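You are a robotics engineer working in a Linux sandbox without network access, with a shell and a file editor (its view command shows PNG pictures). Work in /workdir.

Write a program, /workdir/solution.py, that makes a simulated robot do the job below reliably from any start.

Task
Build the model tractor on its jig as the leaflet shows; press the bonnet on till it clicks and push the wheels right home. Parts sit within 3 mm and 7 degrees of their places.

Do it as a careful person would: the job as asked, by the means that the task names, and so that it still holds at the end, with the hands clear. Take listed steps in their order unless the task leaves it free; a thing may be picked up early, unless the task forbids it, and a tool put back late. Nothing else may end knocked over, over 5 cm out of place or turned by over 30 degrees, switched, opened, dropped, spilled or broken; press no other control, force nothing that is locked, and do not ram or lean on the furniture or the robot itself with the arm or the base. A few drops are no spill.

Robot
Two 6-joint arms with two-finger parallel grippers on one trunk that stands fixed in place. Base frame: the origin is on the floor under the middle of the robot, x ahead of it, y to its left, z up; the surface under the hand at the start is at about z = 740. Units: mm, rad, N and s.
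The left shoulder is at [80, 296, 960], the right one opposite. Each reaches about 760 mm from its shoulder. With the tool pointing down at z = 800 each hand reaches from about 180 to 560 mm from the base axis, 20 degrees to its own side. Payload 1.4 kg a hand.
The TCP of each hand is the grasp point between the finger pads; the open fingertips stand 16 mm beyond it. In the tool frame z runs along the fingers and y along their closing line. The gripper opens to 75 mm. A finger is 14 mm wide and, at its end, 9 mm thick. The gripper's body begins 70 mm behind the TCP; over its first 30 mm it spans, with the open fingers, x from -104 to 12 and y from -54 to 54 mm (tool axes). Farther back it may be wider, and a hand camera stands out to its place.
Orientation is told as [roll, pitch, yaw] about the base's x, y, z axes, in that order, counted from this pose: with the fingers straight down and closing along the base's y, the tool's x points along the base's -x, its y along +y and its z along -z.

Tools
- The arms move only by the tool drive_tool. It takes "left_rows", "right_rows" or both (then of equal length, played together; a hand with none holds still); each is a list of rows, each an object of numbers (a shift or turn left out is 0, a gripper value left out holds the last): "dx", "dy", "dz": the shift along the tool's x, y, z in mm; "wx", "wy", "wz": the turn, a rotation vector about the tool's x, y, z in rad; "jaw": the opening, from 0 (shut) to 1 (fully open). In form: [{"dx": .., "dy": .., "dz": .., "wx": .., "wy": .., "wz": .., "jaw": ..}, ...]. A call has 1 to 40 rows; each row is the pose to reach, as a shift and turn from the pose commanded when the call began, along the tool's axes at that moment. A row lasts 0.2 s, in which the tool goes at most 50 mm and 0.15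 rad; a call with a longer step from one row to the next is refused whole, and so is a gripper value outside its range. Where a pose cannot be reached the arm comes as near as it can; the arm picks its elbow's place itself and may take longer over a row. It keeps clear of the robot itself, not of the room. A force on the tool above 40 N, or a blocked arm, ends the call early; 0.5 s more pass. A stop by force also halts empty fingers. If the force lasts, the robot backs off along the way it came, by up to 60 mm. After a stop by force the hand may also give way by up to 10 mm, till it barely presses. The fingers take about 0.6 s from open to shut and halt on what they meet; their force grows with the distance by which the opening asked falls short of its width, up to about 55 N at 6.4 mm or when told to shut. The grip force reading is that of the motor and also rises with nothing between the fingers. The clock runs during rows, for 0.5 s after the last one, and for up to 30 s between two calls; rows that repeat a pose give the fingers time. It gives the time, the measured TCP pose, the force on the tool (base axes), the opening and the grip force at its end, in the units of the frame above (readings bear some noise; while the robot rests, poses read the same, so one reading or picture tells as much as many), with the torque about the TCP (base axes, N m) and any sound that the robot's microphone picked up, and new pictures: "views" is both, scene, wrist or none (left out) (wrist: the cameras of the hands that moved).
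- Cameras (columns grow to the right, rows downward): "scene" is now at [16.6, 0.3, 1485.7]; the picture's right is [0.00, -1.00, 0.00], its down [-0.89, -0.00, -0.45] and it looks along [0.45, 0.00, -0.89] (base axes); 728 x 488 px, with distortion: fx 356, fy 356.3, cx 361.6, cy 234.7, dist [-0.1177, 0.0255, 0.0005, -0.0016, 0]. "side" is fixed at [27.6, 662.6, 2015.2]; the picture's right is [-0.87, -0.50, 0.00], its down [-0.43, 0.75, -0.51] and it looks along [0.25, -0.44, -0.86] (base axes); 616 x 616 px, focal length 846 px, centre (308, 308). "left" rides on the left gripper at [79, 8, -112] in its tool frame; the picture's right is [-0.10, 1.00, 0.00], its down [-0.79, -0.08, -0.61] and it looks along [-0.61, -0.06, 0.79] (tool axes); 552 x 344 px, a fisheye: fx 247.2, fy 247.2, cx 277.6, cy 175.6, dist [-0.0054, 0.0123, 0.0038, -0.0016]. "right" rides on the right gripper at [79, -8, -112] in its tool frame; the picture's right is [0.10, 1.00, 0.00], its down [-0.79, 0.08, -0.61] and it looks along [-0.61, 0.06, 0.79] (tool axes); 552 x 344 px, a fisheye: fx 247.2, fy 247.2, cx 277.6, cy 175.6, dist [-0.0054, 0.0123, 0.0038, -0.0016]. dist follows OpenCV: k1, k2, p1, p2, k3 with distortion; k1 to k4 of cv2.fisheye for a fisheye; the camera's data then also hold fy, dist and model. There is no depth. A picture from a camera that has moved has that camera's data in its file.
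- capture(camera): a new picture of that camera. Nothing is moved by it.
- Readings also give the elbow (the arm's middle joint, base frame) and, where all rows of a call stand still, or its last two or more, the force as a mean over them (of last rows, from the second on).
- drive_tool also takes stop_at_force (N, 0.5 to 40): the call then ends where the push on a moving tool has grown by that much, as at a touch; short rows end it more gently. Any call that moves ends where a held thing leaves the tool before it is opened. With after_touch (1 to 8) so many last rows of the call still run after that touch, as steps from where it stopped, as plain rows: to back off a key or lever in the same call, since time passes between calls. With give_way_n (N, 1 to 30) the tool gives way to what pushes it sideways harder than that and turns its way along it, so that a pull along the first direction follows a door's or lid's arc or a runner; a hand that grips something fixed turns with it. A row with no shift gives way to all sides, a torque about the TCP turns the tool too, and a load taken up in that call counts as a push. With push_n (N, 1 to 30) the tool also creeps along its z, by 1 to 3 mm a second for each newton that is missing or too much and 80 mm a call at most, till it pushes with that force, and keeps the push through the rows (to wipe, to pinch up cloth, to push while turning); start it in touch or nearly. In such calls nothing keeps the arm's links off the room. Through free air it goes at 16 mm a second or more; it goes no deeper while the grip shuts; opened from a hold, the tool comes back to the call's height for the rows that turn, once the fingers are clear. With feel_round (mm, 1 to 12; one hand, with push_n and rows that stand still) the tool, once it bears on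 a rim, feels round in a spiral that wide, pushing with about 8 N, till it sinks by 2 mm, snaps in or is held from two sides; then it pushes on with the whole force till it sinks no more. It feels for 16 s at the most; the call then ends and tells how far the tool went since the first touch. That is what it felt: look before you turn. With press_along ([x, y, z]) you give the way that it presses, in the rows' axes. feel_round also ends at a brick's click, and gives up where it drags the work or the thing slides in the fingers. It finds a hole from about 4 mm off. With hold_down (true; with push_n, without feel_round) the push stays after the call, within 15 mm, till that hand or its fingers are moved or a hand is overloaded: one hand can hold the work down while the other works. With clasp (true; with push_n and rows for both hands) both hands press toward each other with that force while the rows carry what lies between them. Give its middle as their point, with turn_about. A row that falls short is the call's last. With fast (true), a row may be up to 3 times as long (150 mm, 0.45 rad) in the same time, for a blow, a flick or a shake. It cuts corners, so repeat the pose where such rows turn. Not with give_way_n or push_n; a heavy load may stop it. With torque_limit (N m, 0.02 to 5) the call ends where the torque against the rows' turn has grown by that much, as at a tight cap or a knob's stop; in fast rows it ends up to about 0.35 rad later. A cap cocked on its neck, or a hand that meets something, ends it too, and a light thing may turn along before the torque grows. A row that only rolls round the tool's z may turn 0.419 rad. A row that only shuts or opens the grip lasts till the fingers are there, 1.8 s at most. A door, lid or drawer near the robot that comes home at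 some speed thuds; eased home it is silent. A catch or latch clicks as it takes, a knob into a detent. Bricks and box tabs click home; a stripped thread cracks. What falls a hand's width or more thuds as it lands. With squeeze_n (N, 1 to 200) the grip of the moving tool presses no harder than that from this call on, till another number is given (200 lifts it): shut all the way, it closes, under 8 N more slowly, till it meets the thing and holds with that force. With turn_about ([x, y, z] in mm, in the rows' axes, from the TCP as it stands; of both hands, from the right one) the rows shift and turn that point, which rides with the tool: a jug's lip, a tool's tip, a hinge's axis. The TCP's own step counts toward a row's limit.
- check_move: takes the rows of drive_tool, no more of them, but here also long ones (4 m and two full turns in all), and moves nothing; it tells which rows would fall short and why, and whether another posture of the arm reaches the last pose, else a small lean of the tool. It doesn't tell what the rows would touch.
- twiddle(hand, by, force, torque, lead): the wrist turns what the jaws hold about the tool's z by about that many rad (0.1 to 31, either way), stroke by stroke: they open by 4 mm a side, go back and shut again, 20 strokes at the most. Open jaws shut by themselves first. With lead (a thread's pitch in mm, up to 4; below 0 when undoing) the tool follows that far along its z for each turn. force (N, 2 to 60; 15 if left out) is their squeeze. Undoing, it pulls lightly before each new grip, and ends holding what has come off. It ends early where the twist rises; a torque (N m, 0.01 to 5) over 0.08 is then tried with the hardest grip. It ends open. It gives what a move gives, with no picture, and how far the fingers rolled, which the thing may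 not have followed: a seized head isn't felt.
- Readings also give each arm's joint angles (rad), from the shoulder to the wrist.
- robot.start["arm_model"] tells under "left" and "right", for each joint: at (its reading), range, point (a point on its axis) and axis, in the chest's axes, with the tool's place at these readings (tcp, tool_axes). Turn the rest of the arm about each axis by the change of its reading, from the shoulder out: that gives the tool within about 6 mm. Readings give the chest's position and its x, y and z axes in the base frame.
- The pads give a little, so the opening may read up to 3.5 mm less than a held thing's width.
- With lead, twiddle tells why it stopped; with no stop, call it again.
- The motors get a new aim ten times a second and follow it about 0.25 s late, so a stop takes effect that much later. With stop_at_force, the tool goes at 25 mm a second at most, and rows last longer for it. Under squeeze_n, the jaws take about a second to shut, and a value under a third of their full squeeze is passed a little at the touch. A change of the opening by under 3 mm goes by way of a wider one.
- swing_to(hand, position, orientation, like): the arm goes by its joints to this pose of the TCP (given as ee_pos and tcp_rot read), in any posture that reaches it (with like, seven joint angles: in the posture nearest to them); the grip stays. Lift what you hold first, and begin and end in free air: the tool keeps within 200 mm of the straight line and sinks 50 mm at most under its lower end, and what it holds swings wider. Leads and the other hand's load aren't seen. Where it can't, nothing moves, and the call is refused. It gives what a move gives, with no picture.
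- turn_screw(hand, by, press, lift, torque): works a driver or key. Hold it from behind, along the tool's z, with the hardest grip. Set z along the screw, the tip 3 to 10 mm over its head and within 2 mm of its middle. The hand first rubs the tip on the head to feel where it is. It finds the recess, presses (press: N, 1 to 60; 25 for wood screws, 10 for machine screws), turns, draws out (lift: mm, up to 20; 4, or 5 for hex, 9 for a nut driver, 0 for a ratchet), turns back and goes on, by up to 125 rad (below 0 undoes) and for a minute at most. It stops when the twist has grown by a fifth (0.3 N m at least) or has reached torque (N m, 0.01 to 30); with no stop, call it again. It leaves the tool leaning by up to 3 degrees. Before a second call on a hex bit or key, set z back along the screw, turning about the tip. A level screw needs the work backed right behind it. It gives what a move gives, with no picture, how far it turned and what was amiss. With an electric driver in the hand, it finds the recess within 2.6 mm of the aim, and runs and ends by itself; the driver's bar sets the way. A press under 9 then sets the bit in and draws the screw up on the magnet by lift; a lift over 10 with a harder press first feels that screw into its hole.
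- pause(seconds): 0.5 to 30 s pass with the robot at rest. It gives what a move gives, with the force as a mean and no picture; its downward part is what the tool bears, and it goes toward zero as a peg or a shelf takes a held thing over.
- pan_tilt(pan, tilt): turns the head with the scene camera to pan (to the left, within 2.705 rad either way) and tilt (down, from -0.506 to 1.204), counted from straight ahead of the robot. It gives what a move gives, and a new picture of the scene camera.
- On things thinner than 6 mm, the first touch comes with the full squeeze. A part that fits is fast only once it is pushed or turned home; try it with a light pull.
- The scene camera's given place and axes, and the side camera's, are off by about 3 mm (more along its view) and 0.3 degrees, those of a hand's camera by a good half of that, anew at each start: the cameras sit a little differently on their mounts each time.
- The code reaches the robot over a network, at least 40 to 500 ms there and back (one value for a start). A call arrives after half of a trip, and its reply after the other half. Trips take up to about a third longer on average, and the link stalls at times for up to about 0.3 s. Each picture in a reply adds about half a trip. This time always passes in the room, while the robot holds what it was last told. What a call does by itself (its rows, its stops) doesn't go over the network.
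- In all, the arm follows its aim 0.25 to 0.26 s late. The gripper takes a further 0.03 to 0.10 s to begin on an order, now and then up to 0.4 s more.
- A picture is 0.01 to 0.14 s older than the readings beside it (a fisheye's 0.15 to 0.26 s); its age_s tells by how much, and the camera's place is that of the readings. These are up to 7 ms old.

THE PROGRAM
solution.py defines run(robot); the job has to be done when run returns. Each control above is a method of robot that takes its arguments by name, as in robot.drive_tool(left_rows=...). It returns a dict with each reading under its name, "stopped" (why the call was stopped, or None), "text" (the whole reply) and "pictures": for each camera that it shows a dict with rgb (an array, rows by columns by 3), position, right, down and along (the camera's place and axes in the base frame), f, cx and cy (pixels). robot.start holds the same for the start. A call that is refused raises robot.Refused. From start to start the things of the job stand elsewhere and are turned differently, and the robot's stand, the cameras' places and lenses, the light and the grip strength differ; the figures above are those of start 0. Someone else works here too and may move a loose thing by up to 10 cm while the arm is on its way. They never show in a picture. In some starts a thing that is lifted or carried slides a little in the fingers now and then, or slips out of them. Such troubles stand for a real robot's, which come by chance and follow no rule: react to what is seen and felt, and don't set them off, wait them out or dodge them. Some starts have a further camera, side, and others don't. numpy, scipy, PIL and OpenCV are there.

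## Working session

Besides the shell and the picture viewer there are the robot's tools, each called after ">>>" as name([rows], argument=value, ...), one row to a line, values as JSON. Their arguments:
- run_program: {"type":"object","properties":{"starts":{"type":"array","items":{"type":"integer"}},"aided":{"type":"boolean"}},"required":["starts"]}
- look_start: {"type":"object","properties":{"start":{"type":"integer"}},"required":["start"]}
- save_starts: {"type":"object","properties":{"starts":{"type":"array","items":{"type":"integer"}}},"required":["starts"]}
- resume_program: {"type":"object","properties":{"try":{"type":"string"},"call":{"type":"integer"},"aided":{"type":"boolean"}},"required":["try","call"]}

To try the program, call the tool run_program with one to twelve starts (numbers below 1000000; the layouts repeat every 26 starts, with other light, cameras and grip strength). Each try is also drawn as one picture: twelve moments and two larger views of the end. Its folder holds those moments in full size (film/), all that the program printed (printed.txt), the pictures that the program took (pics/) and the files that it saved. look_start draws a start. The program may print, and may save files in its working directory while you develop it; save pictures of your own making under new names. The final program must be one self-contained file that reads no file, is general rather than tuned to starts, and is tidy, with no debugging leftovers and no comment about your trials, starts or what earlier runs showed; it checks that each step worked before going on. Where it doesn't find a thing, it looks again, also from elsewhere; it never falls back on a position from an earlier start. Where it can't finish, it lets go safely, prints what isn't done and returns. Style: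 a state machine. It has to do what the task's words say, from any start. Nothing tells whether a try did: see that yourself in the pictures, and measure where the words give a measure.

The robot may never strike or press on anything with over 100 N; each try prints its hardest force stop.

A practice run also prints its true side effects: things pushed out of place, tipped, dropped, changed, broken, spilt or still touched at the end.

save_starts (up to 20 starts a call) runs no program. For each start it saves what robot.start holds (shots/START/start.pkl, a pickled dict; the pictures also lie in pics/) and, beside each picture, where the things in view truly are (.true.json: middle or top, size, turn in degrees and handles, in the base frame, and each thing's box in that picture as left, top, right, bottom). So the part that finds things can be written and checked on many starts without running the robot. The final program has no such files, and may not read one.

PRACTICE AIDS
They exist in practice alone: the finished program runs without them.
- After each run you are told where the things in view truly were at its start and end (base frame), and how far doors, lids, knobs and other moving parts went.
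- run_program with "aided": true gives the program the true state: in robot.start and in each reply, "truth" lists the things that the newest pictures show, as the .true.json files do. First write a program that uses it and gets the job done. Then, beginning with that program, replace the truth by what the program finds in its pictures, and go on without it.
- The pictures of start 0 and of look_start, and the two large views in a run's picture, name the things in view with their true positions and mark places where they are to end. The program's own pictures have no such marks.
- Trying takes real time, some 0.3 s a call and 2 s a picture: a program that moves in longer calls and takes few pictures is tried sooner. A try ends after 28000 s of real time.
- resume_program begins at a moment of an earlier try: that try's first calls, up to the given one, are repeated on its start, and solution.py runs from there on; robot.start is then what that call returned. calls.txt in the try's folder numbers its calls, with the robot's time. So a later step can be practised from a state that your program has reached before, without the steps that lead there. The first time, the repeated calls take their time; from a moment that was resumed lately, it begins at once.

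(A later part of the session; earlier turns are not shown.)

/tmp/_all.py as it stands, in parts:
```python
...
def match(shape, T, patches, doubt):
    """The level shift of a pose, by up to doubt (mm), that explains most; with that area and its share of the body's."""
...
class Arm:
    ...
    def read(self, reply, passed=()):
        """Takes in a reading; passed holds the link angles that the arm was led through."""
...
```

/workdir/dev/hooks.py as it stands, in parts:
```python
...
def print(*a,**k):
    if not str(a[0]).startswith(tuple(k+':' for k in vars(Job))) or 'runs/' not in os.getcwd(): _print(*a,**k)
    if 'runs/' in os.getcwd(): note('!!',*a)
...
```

```bash
cd /workdir; cat src/50_sight.py; cat dev/hooks.py; cat dev/x.py; ls runs | tail -30
```

```text
# ----------------------------------------------------------------------------------------------
# Pictures, and fitting a shape's edges to them. A body is a pair of a shape and its pose.
# ----------------------------------------------------------------------------------------------
MAT_COLOUR = np.array([85.0, 122.0, 158.0])

# With the white balance set by the mat: the ends and the width of each paint's streak of chroma, and its brightness.
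PAINTS = {
    'mat': (-0.245 - 0.135j, -0.30 - 0.165j, 0.015, 35, 180),
    'line': (-0.25 - 0.14j, 0j, 0.015, 120, 300),
    'table': (0.035 + 0.028j, 0.08 + 0.065j, 0.012, 110, 300),
    'floor': (0j, 0.22 + 0.09j, 0.03, 0, 130),
    'wood': (0.1 + 0.07j, 0.3 + 0.2j, 0.03, 18, 200),
    'red': (0.24 + 0.01j, 1.05 + 0.03j, 0.05, 20, 230),
    'yellow': (0.2 + 0.26j, 0.58 + 0.44j, 0.06, 45, 240),
    'green': (-0.04 + 0.085j, -0.19 + 0.01j, 0.03, 16, 130),
    'cream': (-0.02 + 0.03j, 0.16 + 0.16j, 0.03, 55, 240),
    'black': (-0.15 - 0.09j, 0.04 + 0.03j, 0.02, 0, 100),
    'grille': (-0.18 - 0.11j, 0.07 + 0.05j, 0.02, 0, 150),
    'grey': (-0.07 - 0.04j, 0.02 + 0.02j, 0.015, 45, 300),
    'steel': (-0.19 - 0.11j, 0.08 + 0.05j, 0.02, 55, 400),
}
PAINTS['hole'] = PAINTS['robot'] = PAINTS['black']


def likeness(colours, paint):
    """How well colours suit a paint, from 0 to 1."""
    start, end, width, dark, light = PAINTS[paint]
    level = colours.mean(-1) + 10
    along = (colours @ np.exp(2j * np.pi / 3 * np.arange(3)) / (1.5 * level) - start) * abs(end - start) / (end - start)
    off = np.maximum(np.abs(along - np.clip(along.real, 0, abs(end - start))) - width, 0) / (0.012 + 0.9 / level)
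    beyond = np.log(level / np.clip(level, dark + 10, light + 10)) / 0.12
    return np.exp(-0.5 * np.minimum(off ** 2 + beyond ** 2, 50))


def reach_along(bodies, eye, dirs):
    """How far each ray from the eye gets before it meets one of the bodies."""
    reach = np.full(len(dirs), np.inf)
    for shape, T in bodies:
        reach = np.minimum(reach, shape.hits(apply(inv(T), eye), dirs @ T[:3, :3])[0])
    return reach


def in_frame(lens, pts, border):
    """Pixels of points given in camera axes, and whether the picture holds them."""
    uv = lens.project(pts)
    inside = (uv > border).all(-1) & (uv < (lens.width - border, lens.height - border)).all(-1) & (pts[..., 2] > 0)
    return uv, inside & (size(uv - lens.c) < (268 - border if lens.fisheye else 380))


def white_balance(rgb, otherwise):
    mat = rgb[::2, ::2][mat_mask(rgb)[::2, ::2]]
    return MAT_COLOUR / np.median(mat, 0) if len(mat) > 1000 else otherwise


class View:
    """A picture, the pose of its camera, and the bodies of the robot as they were then."""

    def __init__(self, picture, cam, robot, balance, trust=1.0):
        self.rgb, self.lens, self.cam, self.robot = picture['rgb'], Lens(picture), cam, robot
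        self.balance, self.trust, self.eye = balance, trust, cam[:3, 3]

    def pixels(self, pts, border=4):
        return in_frame(self.lens, apply(inv(self.cam), pts), border)

    def sees(self, pts, others):
        d = pts - self.eye
        return self.pixels(pts)[1] & (reach_along([*self.robot, *others], self.eye, unit(d)) > size(d) - 1)

    def colours(self, uv):
        """Balanced colours at a grid of pixels."""
        found = cv2.remap(self.rgb, uv.astype(np.float32), None, cv2.INTER_CUBIC, borderMode=cv2.BORDER_REPLICATE)
        return found * self.balance

    def steps(self, uv, normals, span, sides):
        """Places (px along each normal) and odds of the likeliest steps in colour between the paints of two sides."""
        ts = np.arange(-span - 1.5, span + 1.51, 0.5)
        at, along = uv[:, None] + normals[:, None] * ts[:, None], (normals[:, ::-1] * [0.8, -0.8])[:, None]
        profile = sum(self.colours(at + k * along) for k in (-1, 0, 1)) / 3
        tone = 14 * np.sqrt(profile + 25)
        slope = size(tone[:, 2:] - tone[:, :-2])
        before, here, after = slope[:, 1:-3], slope[:, 2:-2], slope[:, 3:-1]
        places = ts[3:-3] + 0.25 * (before - after) / np.minimum(before - 2 * here + after, -1e-6)
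        odds = np.clip((here - 3.5) / 24, 0, 1) * (here > before) * (here >= after)
        for paints, facing, colours in zip(sides, sides[::-1], (profile[:, :-6], profile[:, 6:])):
            for paint in set(paints) | set(facing) - {''}:
                if paint:
                    mine, beside = paints == paint, (paints == '') & (facing == paint)
                    odds[mine] *= 0.15 + 0.85 * likeness(colours[mine], paint)
                    odds[beside] *= 1 - 0.75 * likeness(colours[beside], paint)
        best = np.argsort(-odds, 1)[:, :4]
        return np.take_along_axis(places, best, 1), np.take_along_axis(odds, best, 1)

    def trace(self, shape, T, others, doubt):
        """For the edges that show: slopes (px) for a nudge of the pose, steps found within doubt (mm), and weights."""
        edges, eye = shape.edges, apply(inv(T), self.eye)
        d = edges.p - eye
        a, b = (edges.n1 * unit(d)).sum(1), (edges.n2 * unit(d)).sum(1)
        some = np.nonzero((a * b < 0) | (edges.sharp & (np.maximum(a, b) < -0.12)))[0]
        some = some[self.sees(apply(T, edges.p[some]), others)]
        some = some[shape.hits(eye, unit(d[some]))[0] > size(d[some]) - 0.8]
        if len(some) < 4:
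            return np.zeros((0, 6)), np.zeros((0, 4)), np.zeros((0, 4)), np.zeros(0)
        pts = apply(T, edges.p[some])
        uv = self.pixels(pts)[0]
        slopes = np.stack([self.pixels(pts + 0.01 * e)[0] - uv for e in np.eye(3)], -1) * 100
        along = np.einsum('nij,nj->ni', slopes, edges.t[some] @ T[:3, :3].T)
        normals = unit(along)[:, ::-1] * [1, -1]
        J = np.einsum('ni,nij->nj', normals, slopes)
        aside = (1.5 * J / (J * J).sum(1, keepdims=True)) @ T[:3, :3]
        sides = [shape.paints_met(eye, d[some] + k * aside) for k in (-1, 1)]
        span = np.clip(np.ceil(doubt * np.median(size(J))), 3, 16)
        weights = np.minimum(size(along) * shape.spacing / 2, 1) * np.where(sides[0] == sides[1], 0.5, 1)
        weights *= np.where((np.array(shape.paints)[edges.solid[some]] == 'steel') & edges.sharp[some], 0.3, 1)
        return np.hstack([J, np.cross(pts - T[:3, 3], J)]), *self.steps(uv, normals, span, sides), weights


def leeway(shift, degrees):
    """The information that stands for so much doubt about a pose."""
    return np.diag(np.r_[np.broadcast_to(shift, 3), deg(np.broadcast_to(degrees, 3))] ** -2.0)


FAIR_SHARE = 0.35
SCATTER = np.random.default_rng(0).normal(size=(24, 6)) * (np.arange(24) > 0)[:, None]


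def fit_edges(shape, guess, views, others, prior):
    """The pose near a guess that suits the views, with its covariance and the share of its edges found."""
    spread = np.linalg.cholesky(np.linalg.inv(prior))
    T, nudges = guess, SCATTER @ spread.T
    wide = 2.5 * (size(spread[:3]).max() + shape.radius * size(spread[3:]).max() / 2)
    for doubt, widths in ((wide, (2.5, 2.0, 1.5, 1.2, 1.0, 1.0)), (0, (1.2, 1.0, 0.8, 0.8))):
        traces = [view.trace(shape, T, others, doubt) for view in views]
        J, places, odds, lengths = map(np.concatenate, zip(*traces))
        weights = np.concatenate([trace[3] * view.trust / (1 + trace[3].sum() / 60) for view, trace in zip(views, traces)])
        squares = (J[:, :, None] * J[:, None]).reshape(-1, 36)
        for width in widths:
            misses = places - (nudges @ J.T)[..., None]
            near = odds * np.exp(-0.5 * np.minimum((misses / width) ** 2, 50))
            total, off = near.sum(-1), gap(T, guess) - nudges
            share = weights / (total + 0.15) / width ** 2
            H = prior + ((share * total) @ squares).reshape(-1, 6, 6)
            pull = (share * (near * misses).sum(-1)) @ J + off @ prior
            nudges = nudges + 1.3 * np.linalg.solve(H, pull[..., None])[..., 0]
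        best = np.argmax(np.log(total + 0.15) @ weights - ((off @ prior) * off).sum(1) / 2)
        T, nudges = nudged(T, nudges[best]), np.zeros((1, 6))
    return SimpleNamespace(pose=T, doubt=np.linalg.inv(H[0]), length=lengths.sum(),
                           share=(total[0] / (total[0] + 0.15)) @ lengths / (lengths.sum() + 1e-9))
# ---- development hooks (never in the final file) ----
import pickle, glob, os, time, json
np.set_printoptions(precision=1, suppress=True, linewidth=170)
NAMES={'engine block':'engine','radiator':'radiator','exhaust stack':'exhaust','steering wheel':'steering wheel','tractor seat':'seat','mudguard':'mudguard','big rear wheel':'rear wheel','small front wheel':'front wheel','bonnet':'bonnet','tractor chassis':'chassis'}
CENTRE={'bonnet':(0,0,16),'seat':(0,-0.8,19),'mudguard':(7,0,20.2),'engine':(0,0,15),'radiator':(0,0,20),'steering wheel':(0,0,6),'exhaust':(0,0,26),'front wheel':(0,0,0),'rear wheel':(0,0,0),'chassis':(0,0,66)}
def from_truth(t,B):
    kind=NAMES[t['name']]; R=spin(EZ,t['yaw']+90)
    if t.get('tilt',0)>45:
        if kind in('mudguard','engine'): R=R@spin(EY,-90 if abs(t['tilt']-90)<20 or kind=='engine' else 60)
        if kind=='radiator': R=R@spin(EX,90)
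        if kind=='seat': R=R@spin(EX,69)
    return kind,pose(np.array(t['centre'])-B[:3,3])@R@pose(-np.array(CENTRE[kind],float))
_files={}
class Spy:
    def __init__(self,robot,count=0): self.__dict__.update(robot=robot,count=count,start=robot.start,Refused=robot.Refused,last=robot.start,truth=robot.start.get('truth'),file=None,skips=0)
    def __getattr__(self,name):
        f=getattr(self.robot,name)
        def call(**k):
            self.count+=1; r=f(**k); self.last=r
            if r.get('truth'): self.truth=r['truth']
            if name!='drive_tool' and 'heard' in r['text']: note('   >>',self.count,name,first(r['text'])[:100])
            if name=='drive_tool':
                t=first(r['text']).strip(' |')
                if t and (t!=self.__dict__.get('said') or 'heard' in t): note('   >>',self.count,t[:300])
                self.said=t; self.force={s:r[s+'_force'] for s in ('left','right')}
            for cam,p in (r.get('pictures') or {}).items():
                fs=sorted(glob.glob(f'pics/*_{cam}.png'),key=lambda f:int(f[5:].split('_')[0]))
                if fs: _files[id(p['rgb'])]=(p['rgb'],os.path.abspath(fs[-1])); self.file=fs[-1]
            for key in list(_files)[:-80]: del _files[key]
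            return r
        return call
def _shapes():
    d={k:v for k,v in globals().items() if isinstance(v,Shape)}; d.update({'S'+k:v for k,v in SHAPES.items()}); d.update({'F%d'%i:f[0] for i,f in enumerate(FIXTURES)}); d.update({'slot%d'%i:s for i,s in enumerate(SLOTS)}); return d
def snap(name,obj,spy):
    ids={id(v):k for k,v in _shapes().items()}
    class P(pickle.Pickler):
        def persistent_id(self,o):
            if o is spy: return ('robot',)
            if isinstance(o,type) and globals().get(o.__name__) is o and o.__module__==Shape.__module__: return ('class',o.__name__)
            if id(o) in ids: return ('shape',ids[id(o)])
            if isinstance(o,np.ndarray) and id(o) in _files: return ('rgb',_files[id(o)][1])
    with open(f'snap_{spy.count:04d}_{name}.pkl'.replace(' ',''),'wb') as f: P(f).dump(obj)
def unsnap(path,spy=None):
    sh=_shapes()
    class U(pickle.Unpickler):
        def persistent_load(self,k):
            if k[0]=='robot': return spy
            if k[0]=='class': return globals()[k[1]]
            if k[0]=='shape': return sh[k[1]]
            if not os.path.exists(k[1]): return np.zeros((488,728,3) if 'scene' in k[1] else (344,552,3),np.uint8)
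            rgb=cv2.imread(k[1])[:,:,::-1].copy(); _files[id(rgb)]=(rgb,k[1]); return rgb
    path=sorted(glob.glob(path))[-1]
    if spy: spy.count=int(os.path.basename(path).split('_')[1])
    o=U(open(path,'rb')).load()
    if spy:
        job=o[0]
        for a in job.cell.arms:
            if a.side+'_ee_pos' in spy.start: assert apart(a.chain.fk(a.q),read_pose(spy.start,a.side))[0]<4,'snapshot does not match the call'
    return o
def show(T,ref=None):
    d=gap(np.eye(4),T if ref is None else inv(ref)@T); return '(%.1f %.1f %.1f|%.1f %.1f %.1f)'%(*d[:3],*np.degrees(d[3:]))
def first(text): return ' | '.join(l for l in text.split('\n') if not l.startswith(('left_','right_','t:','chest','head')) and 'joints allow a turn' not in l)
_print=print
def note(*a):
    with open('log.txt','a') if 'runs/' in os.getcwd() else open('/dev/stdout','a') as f: _print(*a,file=f)
def print(*a,**k):
    if not str(a[0]).startswith(tuple(k+':' for k in vars(Job))) or 'runs/' not in os.getcwd(): _print(*a,**k)
    if 'runs/' in os.getcwd(): note('!!',*a)
def drive_job(job,state,spy,stop=()):
    while state and state not in stop:
        t0=time.process_time(); w0=time.time(); snap(state,(job,state),spy); c0=spy.count
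        name=job.todo[0].name if job.todo else ''
        if state not in('plan',): note(f'[{c0}] {state} {name}')
        new=job.advance(state)
        if state=='give_up' and spy.truth and len(job.todo)>1 and spy.skips<1: spy.skips+=1; print('SKIP',job.todo.pop(0).name); job.setbacks=0; job.part=None; new='choose'
        if state=='tick_off' and spy.truth: tell_fit(job,name)
        if state in('set_up',) or time.process_time()-t0>20: note(f'    ({state}: cpu {time.process_time()-t0:.0f} real {time.time()-w0:.0f})')
        state=new
    snap('end',(job,state),spy)
def start_number(): return int(os.getcwd().split('start')[-1])
def slots_named(*names): return [next(s for s in SLOTS if s.name==n) for n in names]
def tell_truth(job,kind=None):
    job.cell.robot.capture(camera='scene')
    for t in job.cell.robot.truth or []:
        k=NAMES.get(t['name'])
        if k and (kind is None or k in kind): note('   truth',k,np.array(t['centre'])-job.cell.board[:3,3],t['yaw'],t.get('tilt'))
def tell_fit(job,name):
    T={}
    for t in job.cell.robot.truth: T.setdefault(NAMES.get(t['name']),[]).append(t)
    if 'chassis' in T: c=T['chassis'][0]; note('   truth chassis',c['centre'],c['yaw'],c.get('tilt'))
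SHARES=''
def note_shares(a,b):
    global SHARES; SHARES='%.2f %.2f'%(a,b)
def off(T,ref):
    d=gap(ref,T); return '[%.1f %.1f %.1f|%.1f %.1f %.1f]'%(*d[:3],*np.degrees(d[3:]))
def run(robot):
    spy=Spy(robot); job=Job(spy)
    drive_job(job,'set_up',spy)
    import resource; print('rss',resource.getrusage(resource.RUSAGE_SELF).ru_maxrss//1024,'cpu %.0f'%time.process_time())
031_start0
031_start1
032_start10
032_start18
032_start19
032_start23
032_start24
032_start25
032_start3
032_start6
033_start11
033_start12
033_start13
033_start14
033_start25
033_start4
033_start5
033_start7
033_start8
033_start9
034_start104
034_start105
034_start106
034_start119
034_start120
034_start121
034_start122
034_start124
034_start125
034_start126
```

```bash
cd /workdir; grep -n "mudguard, right" runs/034_start120/log.txt | head -5; awk '/insert mudguard, right/{f=1} f{print; n++} n>45{exit}' runs/034_start120/log.txt | cut -c1-220
```

```text
198:[406] choose mudguard, right
203:[411] take mudguard, right
209:[420] hand_over mudguard, right
217:[435] insert mudguard, right
219:[443] enter mudguard, right
[435] insert mudguard, right
  grip (-1.1 0.0 0.8|-0.0 0.2 -0.0) [71.9 72.3 72.8 72.1] 164 pics/487_left.png
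[443] enter mudguard, right
  hover [2.0 -2.3 17.8|-0.1 -0.8 -0.3] 0.71 0.58 bias [ 1.6 -2.2  3.1] [-0.1 -0.5 -0.5] (0.4 -0.1 -0.0|-0.0 -0.0 0.0) 2
  leaning 0.55 0.58 (-0.5 0.0 0.5|0.1 1.5 0.2)
  peck [-0.  0.  0.] -0.0 [ 0.  -2.4 -0. ] [0.1 -2.4 10.0|0.0 -0.8 -0.5] 0.41 0.55 pics/495_left.png
  leaning 0.47 0.58 (-2.3 -0.1 0.8|0.0 3.8 0.3)
  peck [-0.  0.  0.] 0.1 [ 1.2 -0.1 -0. ] [1.3 -0.1 10.1|0.3 -0.0 -0.1] 0.40 0.47 pics/499_left.png
  leaning 0.28 0.55 (-9.5 0.1 4.1|-0.1 13.1 0.5)
  wiggle 0.7 [-0.3 -0.1  0.1] 0.44 0.55 (-9.5 0.1 4.1|-0.1 13.1 0.5)
  leaning 0.28 0.58 (-9.7 -0.0 4.0|-0.1 12.5 0.3)
  peck [-0.  0.  0.] 0.7 [-0.3 -0.2  0.1] [2.0 -0.2 10.5|0.4 -12.4 -0.2] 0.43 0.58 pics/508_left.png
  leaning 0.29 0.58 (-9.9 0.1 3.9|-0.1 12.4 0.1)
  peck [0.2 0.1 0. ] 1.3 [-0.3  2.   0.1] [2.1 2.0 11.1|0.4 -12.3 0.2] 0.44 0.58 pics/512_left.png
  leaning 0.30 0.58 (-10.3 0.4 4.0|-0.2 12.4 0.4)
  peck [0.2 0.1 0. ] 1.2 [-0.  -0.6  0. ] [2.4 -0.5 11.0|0.0 -12.8 -0.1] 0.45 0.58 pics/516_left.png
  leaning 0.31 0.59 (-10.5 0.5 4.0|-0.2 12.7 0.4)
  peck [ 0.   0.4 -0. ] 1.6 [-0.3  1.6  0.1] [2.2 1.7 11.4|0.5 -12.9 -0.1] 0.44 0.59 pics/520_left.png
  leaning 0.30 0.58 (-11.3 0.5 4.7|-0.2 14.0 0.5)
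  peck [ 0.2  0.4 -0. ] 1.1 [ 0.2 -1.  -0. ] [2.9 -1.0 10.7|0.2 -14.5 -0.7] 0.43 0.58 pics/524_left.png
  leaning 0.29 0.58 (-11.4 0.4 4.5|-0.2 13.8 0.6)
  peck [ 0.2  0.4 -0. ] 1.4 [ 0.1  0.4 -0. ] [2.8 0.5 11.0|0.4 -14.2 -0.7] 0.45 0.58 pics/528_left.png
  leaning 0.16 0.42 (-12.9 0.3 5.4|-0.3 19.8 0.4)
  peck [-0.7  0.3 -0. ] 11.5 [-1.4  0.4  0.5] [5.9 0.5 20.8|0.3 -22.7 -0.9] 0.41 0.42 pics/532_left.png
  leaning 0.21 0.30 (-12.3 -0.1 4.2|0.1 16.0 0.5)
!! enter: the chassis is not where it was
[491] recover mudguard, right
  grip (-0.3 -0.3 -2.0|0.3 0.2 -0.2) [41.  40.2 39.2 38.9] 193 pics/542_left.png
  finds (0.6 3.4 -1.8|10.4 -0.6 1.1) 0.68 192 2 pics/542_left.png
  board [ 0.3 -0. ] 0.00
  plan 2.5 insert/right
[502] insert mudguard, right
  leaning 0.27 0.39 (-13.8 0.0 4.9|-0.6 13.4 0.7)
  grip (0.9 0.6 0.9|0.2 -0.5 0.2) [69.7 69.5 69.9 69.7] 164 pics/554_left.png
[508] enter mudguard, right
!! enter: the right hand is at the end of its reach
[508] recover mudguard, right
  grip (-0.8 -0.4 -0.3|0.0 1.1 -0.3) [68.7 68.  68.8 68.3] 206 pics/560_left.png
  board [ 0.3 -0. ] 0.00
  plan 4.9 insert/right
  plan 4.9 insert/right
[519] insert mudguard, right
  leaning 0.20 0.28 (-12.4 0.1 4.7|-0.2 14.6 0.9)
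!! insert: the chassis is not where it was
[525] recover mudguard, right
  grip (1.1 0.3 -0.2|-0.1 -1.3 0.1) [52.5 52.4 52.6 52.6] 191 pics/575_left.png
```

```bash
cd /workdir; cat src/60_arm.py; cat dev/a7.py | head -60; cat dev/world.py
```

```text
# ----------------------------------------------------------------------------------------------
# One arm. Its joints are soft and have friction and backlash, so a command has to lead the wanted
# angle by a lag that depends on the way that the joint goes. "Links" are angles past the backlash.
# ----------------------------------------------------------------------------------------------
FULL_OPENING = 75.0
LEVERS = np.array([450, 450, 380, 230, 200, 110])


class Setback(Exception):
    """A step could not be done as planned."""


class NoWay(Setback):
    """A move was not begun, since the arm could not have made it."""


def effort(change):
    """About how far (mm) the hand sweeps in a change of the joint angles."""
    return size(change * LEVERS)


class Arm:
    FRICTION = np.array([9.0, 21.0, 16.0, 17.0, 15.0, 15.0]) * 1e-3
    SAG = np.array([0.0, -3.0, -5.0, 1.0, 0.0, 0.0]) * 1e-3
    STIFFNESS = np.array([80.0, 80.0, 80.0, 15.0, 6.0, 5.0]) * 1e3

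    def __init__(self, start, side):
        self.side, self.sign = side, 1 if side == 'left' else -1
        self.chain = Chain(start, side)
        self.command = read_pose(start, side)
        self.mount = self.read_mount = inv(self.command) @ camera_pose(start['pictures'][side])
        self.lens = Lens(start['pictures'][side])
        self.home = self.chain.ik(spin(EZ, 16 * self.sign, (300, 370 * self.sign, 1110)) @ spin(EY, -30) @ pose(R=TOOL_DOWN))[0]
        self.calibration = Calibration(self.chain, self.mount, pose())
        self.q = self.chain.ik(self.command)[0]
        self.slack, self.trail, self.letdowns, self.aim, self.retreat = np.zeros(6), [self.home], [], None, None
        self.lags = np.array([self.SAG, self.SAG + self.FRICTION, self.SAG - self.FRICTION])
        self.opening, self.stopped_at = start[side + '_gripper_width'], None

    @property
    def links(self):
        return self.q - self.calibration.backlash * self.slack

    @property
    def tool(self):
        return self.tool_at(self.links)

    def tool_at(self, links):
        return self.calibration.camera(links, 0)[0] @ inv(self.mount)

    def limbs(self, links, tools):
        """Balls that stand for the forearm and the wrist behind true tool poses."""
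        read, axes, points = self.chain.frames(links)
        elbow, wrist, motor = points[..., 2, :], points[..., 3, :], points[..., 4, :] + 22 * axes[..., 4, :]
        return [(LIMB, tools @ inv(read) @ pose(p)) for p in [*np.linspace(elbow, wrist, 5), motor]]

    def bodies(self, links=None, opening=None, finger=FINGER_HULL, palm=PALM_HULL):
        links = self.links if links is None else links
        tools = self.tool_at(links)
        return self.limbs(links, tools) + hand_bodies(tools, self.opening if opening is None else opening, finger, palm)

    def trunk_room(self, links, opening=None):
        """How much nearer the arm may come to the trunk, both as it reads and as it truly is."""
        read = self.chain.fk(links)
        pts = outline_points(self.limbs(links, read)[2:] + hand_bodies(read, self.opening if opening is None else opening))
        true = apply(inv(self.calibration.from_base) @ self.tool_at(links) @ inv(read), pts)
        return np.minimum(trunk_distance(pts) - 10, trunk_distance(true) - 2).min(-1)

    def links_for(self, tools, rounds=3):
        """Link angles for true tool poses in the board frame, and their margins (rad)."""
        links, margin = self.chain.ik(inv(self.calibration.from_base) @ tools)
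        links, margin, tools = links.reshape(-1, 6), np.reshape(margin, -1), np.asarray(tools)
        near = np.nonzero(margin > -0.15)[0]
        for _ in range(rounds if len(near) else 0):
            error = self.chain.fk(links[near]) @ inv(self.tool_at(links[near]))
            links[near], margin[near] = self.chain.ik(error @ tools.reshape(-1, 4, 4)[near])
        return links.reshape(tools.shape[:-2] + (6,)), margin.reshape(tools.shape[:-2])

    def dislike(self, tools):
        """A price for tool poses like those at which a step has failed."""
        return sum(2.5 * np.exp(-(distance / 40) ** 2 - (angle / 25) ** 2)
                   for distance, angle in (apart(tools, tool) for tool in self.letdowns))

    def read(self, reply, passed=()):
        """Takes in a reading; passed holds the link angles that the arm was led through."""
        q = self.chain.ik(read_pose(reply, self.side))[0]
        self.opening = reply[self.side + '_gripper_width']
        if len(passed):
            steps = np.diff([self.links, *passed], axis=0)
            for step in steps * (np.abs(steps) > 1e-3):
                self.slack = np.clip(self.slack + step / 0.006, -1, 1)
        self.q = q

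    def lead(self, ways):
        """By how much the command has to lead joints that go up (1), down (-1) or stay (0)."""
        return self.lags[ways, np.arange(6)]

    def led(self, path):
        """Commands that lead the joints along a path of link angles."""
        ways = [np.zeros(6, int)]
        for step in np.diff([self.links, *path], axis=0):
            ways.append(np.where(np.abs(step) > 3e-4, np.sign(step), ways[-1]).astype(int))
        return path + self.lead(np.array(ways[1:]))

    def learn_lags(self, ways):
        lag = self.chain.ik(self.command)[0] - self.links
        self.lags[ways, np.arange(6)] += 0.6 * np.clip(lag - self.lead(ways), -0.02, 0.02)

    def bearing(self, point, force):
        """What the commands need on top for the tool to press with a force (N) at a point."""
        _, axes, points = self.chain.frames(self.links)
        to_base = inv(self.calibration.from_base)
        return np.cross(axes, apply(to_base, point) - points) @ (to_base[:3, :3] @ force) / self.STIFFNESS


class Stroke:
    """A short straight move after a run-up of every joint. It ends alike each time, despite their friction."""

    RUN_UP = np.array([16.0, 25.0, 25.0, 30.0, 30.0, 30.0]) * 1e-3

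    def __init__(self, arm, goal, way_out, length, room):
        """The run-up is shortened, or a joint that hardly moves gets it from the other side, where room asks for it."""
        line, margin = arm.links_for(shifted(goal, np.outer(np.linspace(length, 0, round(length / 5.3) + 1), way_out)))
        if margin.min() < 0.015:
            raise Setback(f'the {arm.side} hand is at the end of its reach')
        moves = line[-1] - line[0]
        options = np.array(list(product((1, 0.6, 0.3), *[(1, -1)[:1 + idle] for idle in np.abs(moves) * LEVERS < 2.5])))
        shares, flips = options[:, :1], options[:, 1:]
        ways = np.where(flips * moves > 0, 1, -1)
        starts = line[-1] - ways * np.maximum(shares * self.RUN_UP, flips * np.abs(moves))
        rooms = room(np.vstack([starts, line[0]]), np.vstack([starts - ways * arm.FRICTION, line[0]]))
        best = np.argmin(np.maximum(min(rooms[-1], 8) - rooms[:-1], 0) ** 2 / 12 + 2 * (1 - shares[:, 0]) + 0.3 * (flips < 0).sum(1))
        line = np.where(flips[best] > 0, line, line[-1])
        self.arm, self.goal, self.ways, self.start = arm, goal, ways[best], line[0]
        self.path = np.vstack([line[0] + np.outer((1, 1, 0.6, 0.2), starts[best] - line[0]), line, line[-1], line[-1]])
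        self.lags = arm.lead(np.outer([-1, -1] + [1] * (len(self.path) - 2), self.ways))

    def rows(self, aim):
        """Link angles and commands, first for the way back to the start, then for the stroke to end at the aim."""
        change = np.diff(self.arm.links_for(np.array([self.goal, aim]))[0], axis=0)
        links, start = self.arm.links, self.start + change[0]
        back = np.linspace(links, start, 2 + int(apart(*self.arm.chain.fk([links, start]))[0] / 6))[1:]
        return np.vstack([back, self.path + change]), np.vstack([self.arm.led(back), self.path + self.lags + change])


def paced(arm, path, step):
    """Link angles for rows along a path, at most step mm (or a matching turn) each, slowing at the end."""
    path = np.array([arm.links, *path])
    path = np.vstack([np.linspace(a, b, 1 + int(np.abs(a - b).max() / 0.05), endpoint=False)
                      for a, b in zip(path, path[1:])] + [path[-1]])
    tools = arm.chain.fk(path)
    distance, angle = apart(tools[:-1], tools[1:])
    gone = np.r_[0, np.cumsum(np.maximum(distance, 6 * angle) / step + 1e-9)]
    share = np.linspace(0, 1, int(1.3 * gone[-1]) + 3)[1:]
    share = 0.4 * share + 0.6 * share ** 2 * (3 - 2 * share)
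    return np.stack([np.interp(share * gone[-1], gone, column) for column in path.T], 1)


def as_rows(start, poses):
    steps = inv(start) @ np.array(poses)
    return [dict(zip(('dx', 'dy', 'dz', 'wx', 'wy', 'wz'), map(float, row)))
            for row in np.hstack([steps[:, :3, 3], turn_of(steps)])]


def within_row_limits(start, poses):
    out = []
    for T in poses:
        d = gap(start, T)
        count = int(max(size(d[:3]) / 46, size(d[3:]) / 0.14)) + 1
        out += [nudged(start, d * (i + 1) / count) for i in range(count)]
        start = T
    return out
exec(open('/workdir/dev/world.py').read())
import time
def cases():
    for d in sorted(glob.glob('/workdir/runs/03[234]_start*')):
        L=open(d+'/log.txt').read().split('\n')
        for i,l in enumerate(L):
            m=re.match(r'\[(\d+)\] (recover|push_home|release|enter|tick_off)',l)
            if m and any('leaning' in x for x in L[max(i-3,0):i]) and not any(x.startswith('[') for x in L[i-2:i]):
                yield d,int(m[1]),m[2],[x for x in L[i-3:i] if 'leaning' in x][-1]
def hooked(a): return shifted(rolled(a),-EX*np.sign(a)*2.5*(abs(a)>10))
C=list(cases()); print(len(C))
for d,n,st,line in C[int(sys.argv[1])::int(sys.argv[2])]:
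    job=unsnap(f'{d}/snap_{n:04d}_{st}.pkl')[0]; c=job.cell; views=c.views[-len(job.fitting.eyes):]
    fitted=[t for t in c.things if t.slot]
    t0=time.process_time()
    S=Shape(CHASSIS.solids+[s for t in fitted for s in moved(t.shape.solids,inv(c.chassis.place)@t.place)],2.5); S.edges; t1=time.process_time()
    others=c.bodies(c.chassis,*fitted)
    F=[fit_edges(S,hooked(a),views,others,ROLLED_LEEWAY if a else CHASSIS_LEEWAY) for a in (0,-17,-12.5,-8,-4,4,8,12.5,17)]
    f=max(F,key=lambda f:f.share); t2=time.process_time()
    c.place_base(c.chassis,f.pose); g=fit_edges(CHASSIS,f.pose,views,c.bodies(c.chassis),CHASSIS_LEEWAY)
    print(d[-9:].split('start')[-1],n,job.todo[0].name[:5],line[10:60],'| up %.2f best %.2f'%(F[0].share,f.share),show(f.pose),'alone %.2f'%g.share,'t %.1f %.1f'%(t1-t0,t2-t1),flush=True)
exec(open('/workdir/dev/lib.py').read())
import inspect
def use(*fs):
    for f in fs: exec(compile(open('/workdir/dev/'+f).read(),f,'exec'),inspect.stack()[1].frame.f_globals)
use('hooks.py')
def fake_cell(s):
    st=pickle.load(open(f'/workdir/shots/{s}/start.pkl','rb')); c=Cell(SimpleNamespace(start=st)); B=board_true(s); c.set_board(B)
    for a in c.arms: a.q=a.home.copy()
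    c.things=[c.chassis]
    for t in truths(s%26):
        if t['name'] in NAMES and 'chassis' not in t['name']: c.things.append(Thing(*from_truth(t,B)))
    return c
def closeup(v,target,span,bodies=(),others=(),px=440,g=0.7,text=''):
    z=np.asarray(target,float)-v.eye; dist=norm(z); z=unit(z); x=unit(np.cross(z,EZ if z[2]>-0.97 else EX)); R=np.stack([x,np.cross(z,x),z],1); f=px*dist/span; q=(np.arange(px)-px/2+0.5)/f
    uv=v.lens.project(np.stack([*np.meshgrid(q,q),np.ones((px,px))],-1)@R.T@v.cam[:3,:3]).astype(np.float32)
    im=gam(cv2.remap(v.rgb,uv,None,cv2.INTER_LANCZOS4)[:,:,::-1].copy(),g)
    for k,(sh,T) in enumerate(bodies):
        E=sh.edges; eye=apply(inv(T),v.eye); d=E.p-eye; a,b=(E.n1*unit(d)).sum(1),(E.n2*unit(d)).sum(1)
        i=np.nonzero((a*b<0)|(E.sharp&(np.maximum(a,b)<-0.12)))[0]; i=i[v.sees(apply(T,E.p[i]),[o for o in others if o[0] is not sh])]; i=i[sh.hits(eye,unit(d[i]))[0]>size(d[i])-0.8]
        cc=(apply(T,E.p[i])-v.eye)@R
        for p in cc[:,:2]/cc[:,2:]*f+px/2-0.5: cv2.circle(im,(int(p[0]*8),int(p[1]*8)),7,[(0,255,0),(255,0,255),(0,255,255),(255,128,0)][k%4],-1,cv2.LINE_AA,3)
    cv2.putText(im,text or '%.0f'%dist,(5,15),0,0.45,(0,255,255)); return im
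def out(ims,cols=3,f='a'): mont(ims,f'/workdir/v/{f}.png',cols,1)
def surveys(run='020'):
    return {int(f.split('start')[1].split('/')[0]):unsnap(f) for f in sorted(glob.glob(f'/workdir/runs/{run}_start*/snap*survey.pkl'))}
def relocated(run='020'):
    S=surveys(run); f=f'/workdir/dev/cams{run}.pkl'
    if not os.path.exists(f):
        D={}
        for s,c in S.items():
            for a in c.arms:
                vs=[(i,v) for i,v in enumerate(c.views) if v.arm is a and v.trust==1]; k=Calibration(a.chain,a.mount,c.board)
                for (i,v),(q,sl,cam,w) in zip(vs,a.calibration.samples):
                    r=locate_camera(v.rgb,v.lens,k.camera(q,sl)[0],k.spread(q,sl))
                    if r: k.learn(q,sl,*r); D[s,i]=k.camera(q,sl)[0]
                D[s,a.side]=(k.terms,k.doubt,k.samples,k.rest)
        pickle.dump(D,open(f,'wb'))
    D=pickle.load(open(f,'rb'))
    for s,c in S.items():
        for a in c.arms: k=a.calibration; k.terms,k.doubt,k.samples,k.rest=D[s,a.side]
        for v in c.views+[c.head_view]: v.balance=white_balance(v.rgb,np.ones(3))
        v.cam=Grid(v.rgb,v.lens).settle(shifted(v.cam,-5*EZ),(3,2.5,2,2,1.5,1.5,1.5,1.2,1.2))[0]; v.eye=v.cam[:3,3]
        for i,v in enumerate(c.views):
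            if (s,i) in D: M=D[s,i]@inv(v.cam); v.cam=D[s,i]; v.eye=v.cam[:3,3]; n=0 if v.arm.side=='left' else 9; v.robot=[(sh,M@T if n<=j<n+9 else T) for j,(sh,T) in enumerate(v.robot)]
            else: v.trust=0.05
    return S
def versus(kind,T,tr,B):
    c=apply(T,CENTRE[kind])-(np.array(tr['centre'])-B[:3,3]); tilt=np.degrees(np.arccos(np.clip(T[2,2],-1,1))); yaw=np.degrees(np.arctan2(-T[1,1],-T[0,1]))
    per={'engine':180,'radiator':180,'steering wheel':120,'exhaust':1e-3}.get(kind,360)
    return c,tilt-tr.get('tilt',0),(yaw-tr['yaw']+per/2)%per-per/2
def loose(c): return [(t,tr) for t,tr in zip(c.things[1:],[t for t in c.truth if t['name'] in NAMES and 'chassis' not in t['name']])]
def outline(im,lens,cam,bodies,col=(0,255,0),s=1.0,off=(0,0)):
    for sh,T in bodies:
        for v,_ in sh.solids:
            p=apply(inv(cam)@T,v)
            if p[:,2].min()<5: continue
            uv=((lens.project(p)-off+0.5)*s-0.5)
            cv2.polylines(im,[(cv2.convexHull(uv.astype(np.float32))*8).astype(np.int32)],True,col,1,cv2.LINE_AA,3)
def job_of(run,start,name='end'):
    return unsnap(f'/workdir/runs/{run}_start{start}/snap_*{name}.pkl')[0]
def why(c,arm,th,site,some,way_out,spare,over=8):
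    tools=((site@symmetries(th.kind))[:,None]@some.tools).reshape(-1,4,4); op=np.tile(open_for(some.widths,spare),len(symmetries(th.kind))); w=np.tile(some.widths,len(symmetries(th.kind)))
    k=tools[:,2,2]<0.2; tools,op,w=tools[k],op[k],w[k]
    k=arm.chain.ik(c.board@tools)[1]>-0.05; tools,op,w=tools[k],op[k],w[k]
    if not len(tools): return 'unreachable'
    ends=np.stack([tools,backed(tools),shifted(tools,way_out),shifted(tools,-over*unit(way_out))]); links,m=arm.links_for(ends,1)
    bulk=corners(arm.limbs(links[:3],ends[:3])+[(PALM_HULL,ends[:3])]); whole=np.concatenate([bulk,corners(hand_bodies(ends[:3],op)[:2])],-2); ob=Obstacles(c.bodies(th))
    x,y,z=np.moveaxis(whole,-1,0)
    D=dict(reach=(m.min(0)-0.025)*100,tip=ground_distance(corners(hand_bodies(tools,op,FINGER,PALM))).min(-1)+2,bulk=ground_distance(bulk).min((0,2))-1,furn=furniture_distance(whole).min((0,2))+1,trunk=arm.trunk_room(links[[1,2]],op).min(0)-3,
      obst=np.min([ob.distance(hand_bodies(p,op),12.0) for p in (tools,backed(tools,20),backed(tools),shifted(tools,way_out))],0)-0.5)
    A=np.array(list(D.values())); ok=(A>=0).all(0); i=np.minimum(A,0).sum(0).argmax() if not ok.any() else A.min(0).argmax()
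    return f'{ok.sum()}/{len(tools)} best w{w[i]:.0f} z{np.round(tools[i,:3,2],1)} '+' '.join(f'{k}:{v[i]:.1f}' for k,v in D.items() if v[i]<0)
def why2(c,arm,th,site,some,way_out,spare,leans=None):
    o=[]
    for w in np.unique(some.widths):
        k=some.widths==w; tools=some.tools[k]
        if leans is not None: tools=np.concatenate([tools@l for l in leans if abs(l[1,2])*(w+15)<9])
        r=why(c,arm,th,site,SimpleNamespace(tools=tools,widths=np.full(len(tools),w)),way_out,spare)
        if r!='unreachable' and sum(map(float,[x.split(':')[1] for x in r.split() if ':' in x]))>-25: o.append(r.replace('best ',''))
    return arm.side[0]+': '+' | '.join(o)
def built(s,n):
    c=fake_cell(s)
    for t in c.things[1:]:
        if t.kind not in HOLDERS: t.place=set_down(t.shape,t.place) if beyond_mat(t.middle)>30 or beyond_mat(t.middle)<-30 else t.place
    for sl in SLOTS[:n]:
        t=[t for t in c.things if t.kind==sl.kind and not t.slot][0]; t.slot=sl; t.place=c.slot_pose(sl)[0]
    return c
```

```bash
cd /workdir; cat > dev/a8.py <<'E'
import glob,re,sys
for d in sorted(glob.glob('runs/03[2-9]_start*')):
    L=open(d+'/log.txt').read().split('\n'); cur=None; out=[]
    for l in L:
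        m=re.match(r'\[(\d+)\] (\w+) (.*)',l)
        if m:
            if m[2]=='enter' and sys.argv[1] in m[3]: cur=[m[3][-5]+':']; out.append(cur)
            elif m[2] not in('push_home','release'): cur=None
            elif cur is not None: cur.append({'push_home':'|','release':'>'}[m[2]])
            continue
        if cur is None: continue
        m=re.match(r'  leaning (\S+) (\S+) \(.*\|\S+ (\S+) ',l)
        if m and float(m[2])>float(m[1])+0.1 and abs(float(m[3]))>2.5: cur.append('(%d)'%round(float(m[3])))
        if l.startswith('  peck'): cur.append('p')
        if l.startswith('  wiggle'): cur.append('w')
        if l.startswith('  pressed'): cur.append('P')
        if l.startswith('!!'): cur.append('!')
    print(d[5:].replace('_start',':'),' '.join(''.join(c) for c in out))
E
python3 dev/a8.py mudguard | cut -c1-200; echo; python3 dev/a8.py wheel, | cut -c1-200
```

```text
032:10 r:p|(5)P>  :pw|P>
032:18 r:ppp|(4)P>  :pwppw|P>
032:19 r:p|(5)P>  :pw|P>
032:23 r:p|P>  :p|P>
032:24 r:p|(4)P>  :pp|P>
032:25 
032:3 r:(-12)(-12)p|(-7)P(-6)P(4)P>  :pw|P>
032:6 r:p|P>  :pwpw|PP>
033:11 r:(12)(15)p(12)p|(13)P>(12)  :(12)(12)p|(6)P>
033:12 r:p|P>  :pw|P(-9)P>
033:13 r:p|(5)P>  :pw|P>
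033:14 r:pw|P>  :p|(-4)P>
033:25 r:pw|P>  :pw|P>
033:4 r:p(4)w|P>  :p|P>
033:5 r:p|P>  :pw|P>
033:7 r:pw|(4)P>  :pw|P>
033:8 
033:9 r:(9)p(8)p(6)p(9)p(8)p(6)p(7)p(7)p(4)p(8)p! r:p(4)w|(4)P>  :pp|P>
034:104 r:pw|P>  :p|P>
034:105 r:pw|PP>  :pwppw|P>
034:106 r:pw|P>  :!  :p|PPP>
034:119 r:p|PP>  :p|P>
034:120 r:p(4)p(13)w(12)p(12)p(12)p(13)p(14)p(14)p(20)p! r:! r:! r:!  :!  :!  :!  :(19)(18)p(17)p(15)p(12)w|PPP>  :pwpw|PP(-5)P>
034:121 r:p|(4)P>  :pw|P>
034:122 r:(8)pp(8)pp(4)ppwpw|P>  :pwp|P>
034:124 r:p|P>  :(-5)pp|(-5)P>
034:125 r:pw|P>  :p|P>
034:126 r:p|P>  :p|(-5)P>

032:10 r:p|P>  :p|P> r:p|P>  :p|P>
032:18  :pw|P> r:pw|P>  :pwpwp|P>
032:19 r:! r:pw|P>  :ppw|P> r:p|P>  :p|P>
032:23 r:p|P>  :p|P> r:pw|P>  :pwpwppwpw|P>
032:24 r:pw|P>  :p|P> r:pw|P>  :p|P>
032:25 
032:3 r:pw|P>  :p|PP!
032:6 r:pw|P>  :p|P> r:pw|P>  :p|P>
033:11 r:p|PP>  :p|P> r:p|P>  :pwpwpwpw|P>
033:12 r:ppw|P>  :pw|P> r:pw|P>  :ppwpwpwppwpwpwpwpw!  :pwpwpwp|P>
033:13 r:ppwpwpwpwpwpwpwpwpw! r:pw|P>  :pw|P> r:pw|P>  :pw|P>
033:14 r:p|P>  :p|P> r:p|P>  :p|P>
033:25 r:ppw|P>  :pw|P> r:! r:p|P>  :pww|P>
033:4 r:! r:ppwpppppw|P>  :pw|P> r:p|P>  :p|P>
033:5 r:pw|P>  :p|P> r:p|P>  :pwp|P>
033:7 r:pwpw|P>  :pw|P> r:pw|P>  :pw|P>
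033:8 
033:9 r:p|P>  :pw|P> r:p|P>  :p|P>
034:104 r:p|P>  :pwp|P> r:p|P>  :p|P>
034:105 r:p|P>  :ppp|P> r:pw|P>  :pw|PP>
034:106 r:pw|P>  :pw|P> r:p|P>  :p|P>
034:119 r:p|P>  :ppw|P> r:p|P>  :pw|P>
034:120 r:pw|PPP>  :pppw|P> r:p|P>  :p|P>
034:121 r:p|PP>  :pw|P> r:pw|P>  :pp|P>
034:122 r:ppppwwppwwppwwwpwww|P>  :p|P> r:pwpw|P>  :pw|P>
034:124 r:p|P>  :pw|P> r:ppw|P>  :pw|P>
034:125 r:pw|P>  :pw|P> r:pw|P>  :p|P>
034:126 r:p|P>  :p|P> r:pw|P>  :p|P>
```

```bash
cd /workdir; grep -n -B6 -A3 "stopped" runs/034_start124/log.txt | cut -c1-260 | head -30; grep -n -B5 -A2 "stopped" runs/033_start8/log.txt | cut -c1-260 | head -24; grep -h -A4 "take bonnet" runs/03[34]*/log.txt | grep width | cut -c1-80
```

```text
74-[156] examine bonnet
75-  identify bonnet bonnet q0.91 e0.76 (-22.9 266.9 -0.0|0.0 -0.2 9.0)
76-  plan 0.0 take/left insert/left
77-[162] take bonnet
78-  refit (0.1 0.2 -0.0|0.5 0.1 0.2) 0.75 182 pics/194_left.png
79-  reach [1.  1.3 0.1] [ 0.2 -0.2  0.2]
80:   >> 168 stops so far: 1, the hardest at 40 N | stopped in row 1 (left hand): the force on the tool passed its limit at 40 N (the readings are from after the stop); the commanded pose is now the measured one
81:!! take: the left hand was stopped in row 1 (left hand): the force on the tool passed its limit at 40 N (the readings are from after the stop); the commanded pose is now the measured one
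82-[168] recover bonnet
83-   >> 170 stops so far: 1, the hardest at 40 N
84-[172] choose bonnet
66-  identify exhaust exhaust q-0.26 e0.20 (99.9 174.8 2.2|110.0 -12.6 -109.1)
67-  plan 0.0 take/left insert/left
68-[141] take bonnet
69-  refit (0.3 0.1 0.1|0.2 -0.1 0.3) 0.69 182 pics/176_left.png
70-  reach [ 0.8 -0.4  0.1] [-0.1 -0.4 -0. ]
71:   >> 148 stops so far: 1, the hardest at 40 N | stopped in row 1 (left hand): the force on the tool passed its limit at 40 N (the readings are from after the stop); the commanded pose is now the measured one
72:!! take: the left hand was stopped in row 1 (left hand): the force on the tool passed its limit at 40 N (the readings are from after the stop); the commanded pose is now the measured one
73-[148] recover bonnet
74-   >> 150 stops so far: 1, the hardest at 40 N
  width 35.9 of 36.2 (-0.2 1.9 -1.0|-0.5 -0.0 0.1)
  width 36.0 of 36.2 (1.1 -1.4 0.4|0.4 0.1 -0.1)
  width 36.1 of 36.2 (0.5 0.1 0.4|0.0 0.1 -0.3)
  width 35.7 of 36.2 (0.1 1.4 -0.2|0.0 -0.1 -0.4)
  width 35.8 of 36.2 (0.3 -0.2 0.9|0.1 0.1 0.2)
  width 35.8 of 36.2 (0.1 -0.4 -0.0|-0.1 0.0 -0.0)
  width 35.7 of 36.2 (0.1 1.6 1.3|-0.3 0.1 -0.2)
  width 35.8 of 36.2 (0.2 0.6 0.5|-0.3 0.2 0.1)
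  width 35.8 of 36.2 (-0.5 -2.2 0.9|-0.1 0.0 -0.1)
  width 36.0 of 36.2 (0.3 -0.4 -0.2|0.1 0.1 0.0)
  width 35.9 of 36.2 (-1.2 0.9 0.9|0.2 -0.2 0.1)
  width 35.3 of 36.2 (0.6 1.3 -0.9|0.2 -0.2 -0.0)
  width 36.0 of 36.2 (0.6 -2.6 0.7|0.4 -0.0 -0.1)
  width 35.6 of 36.2 (-0.2 -0.8 0.4|-0.1 -0.4 0.3)
  width 36.1 of 36.2 (0.1 1.7 -0.9|-0.2 0.2 -0.1)
  width 35.6 of 36.2 (-0.8 0.5 1.5|-0.1 -0.4 0.0)
  width 35.7 of 36.2 (0.2 1.6 1.1|0.1 -0.1 -0.1)
  width 35.8 of 36.2 (0.8 0.4 1.0|-0.0 0.3 0.3)
  width 36.1 of 36.2 (0.0 -0.7 0.6|0.0 -0.1 0.0)
```

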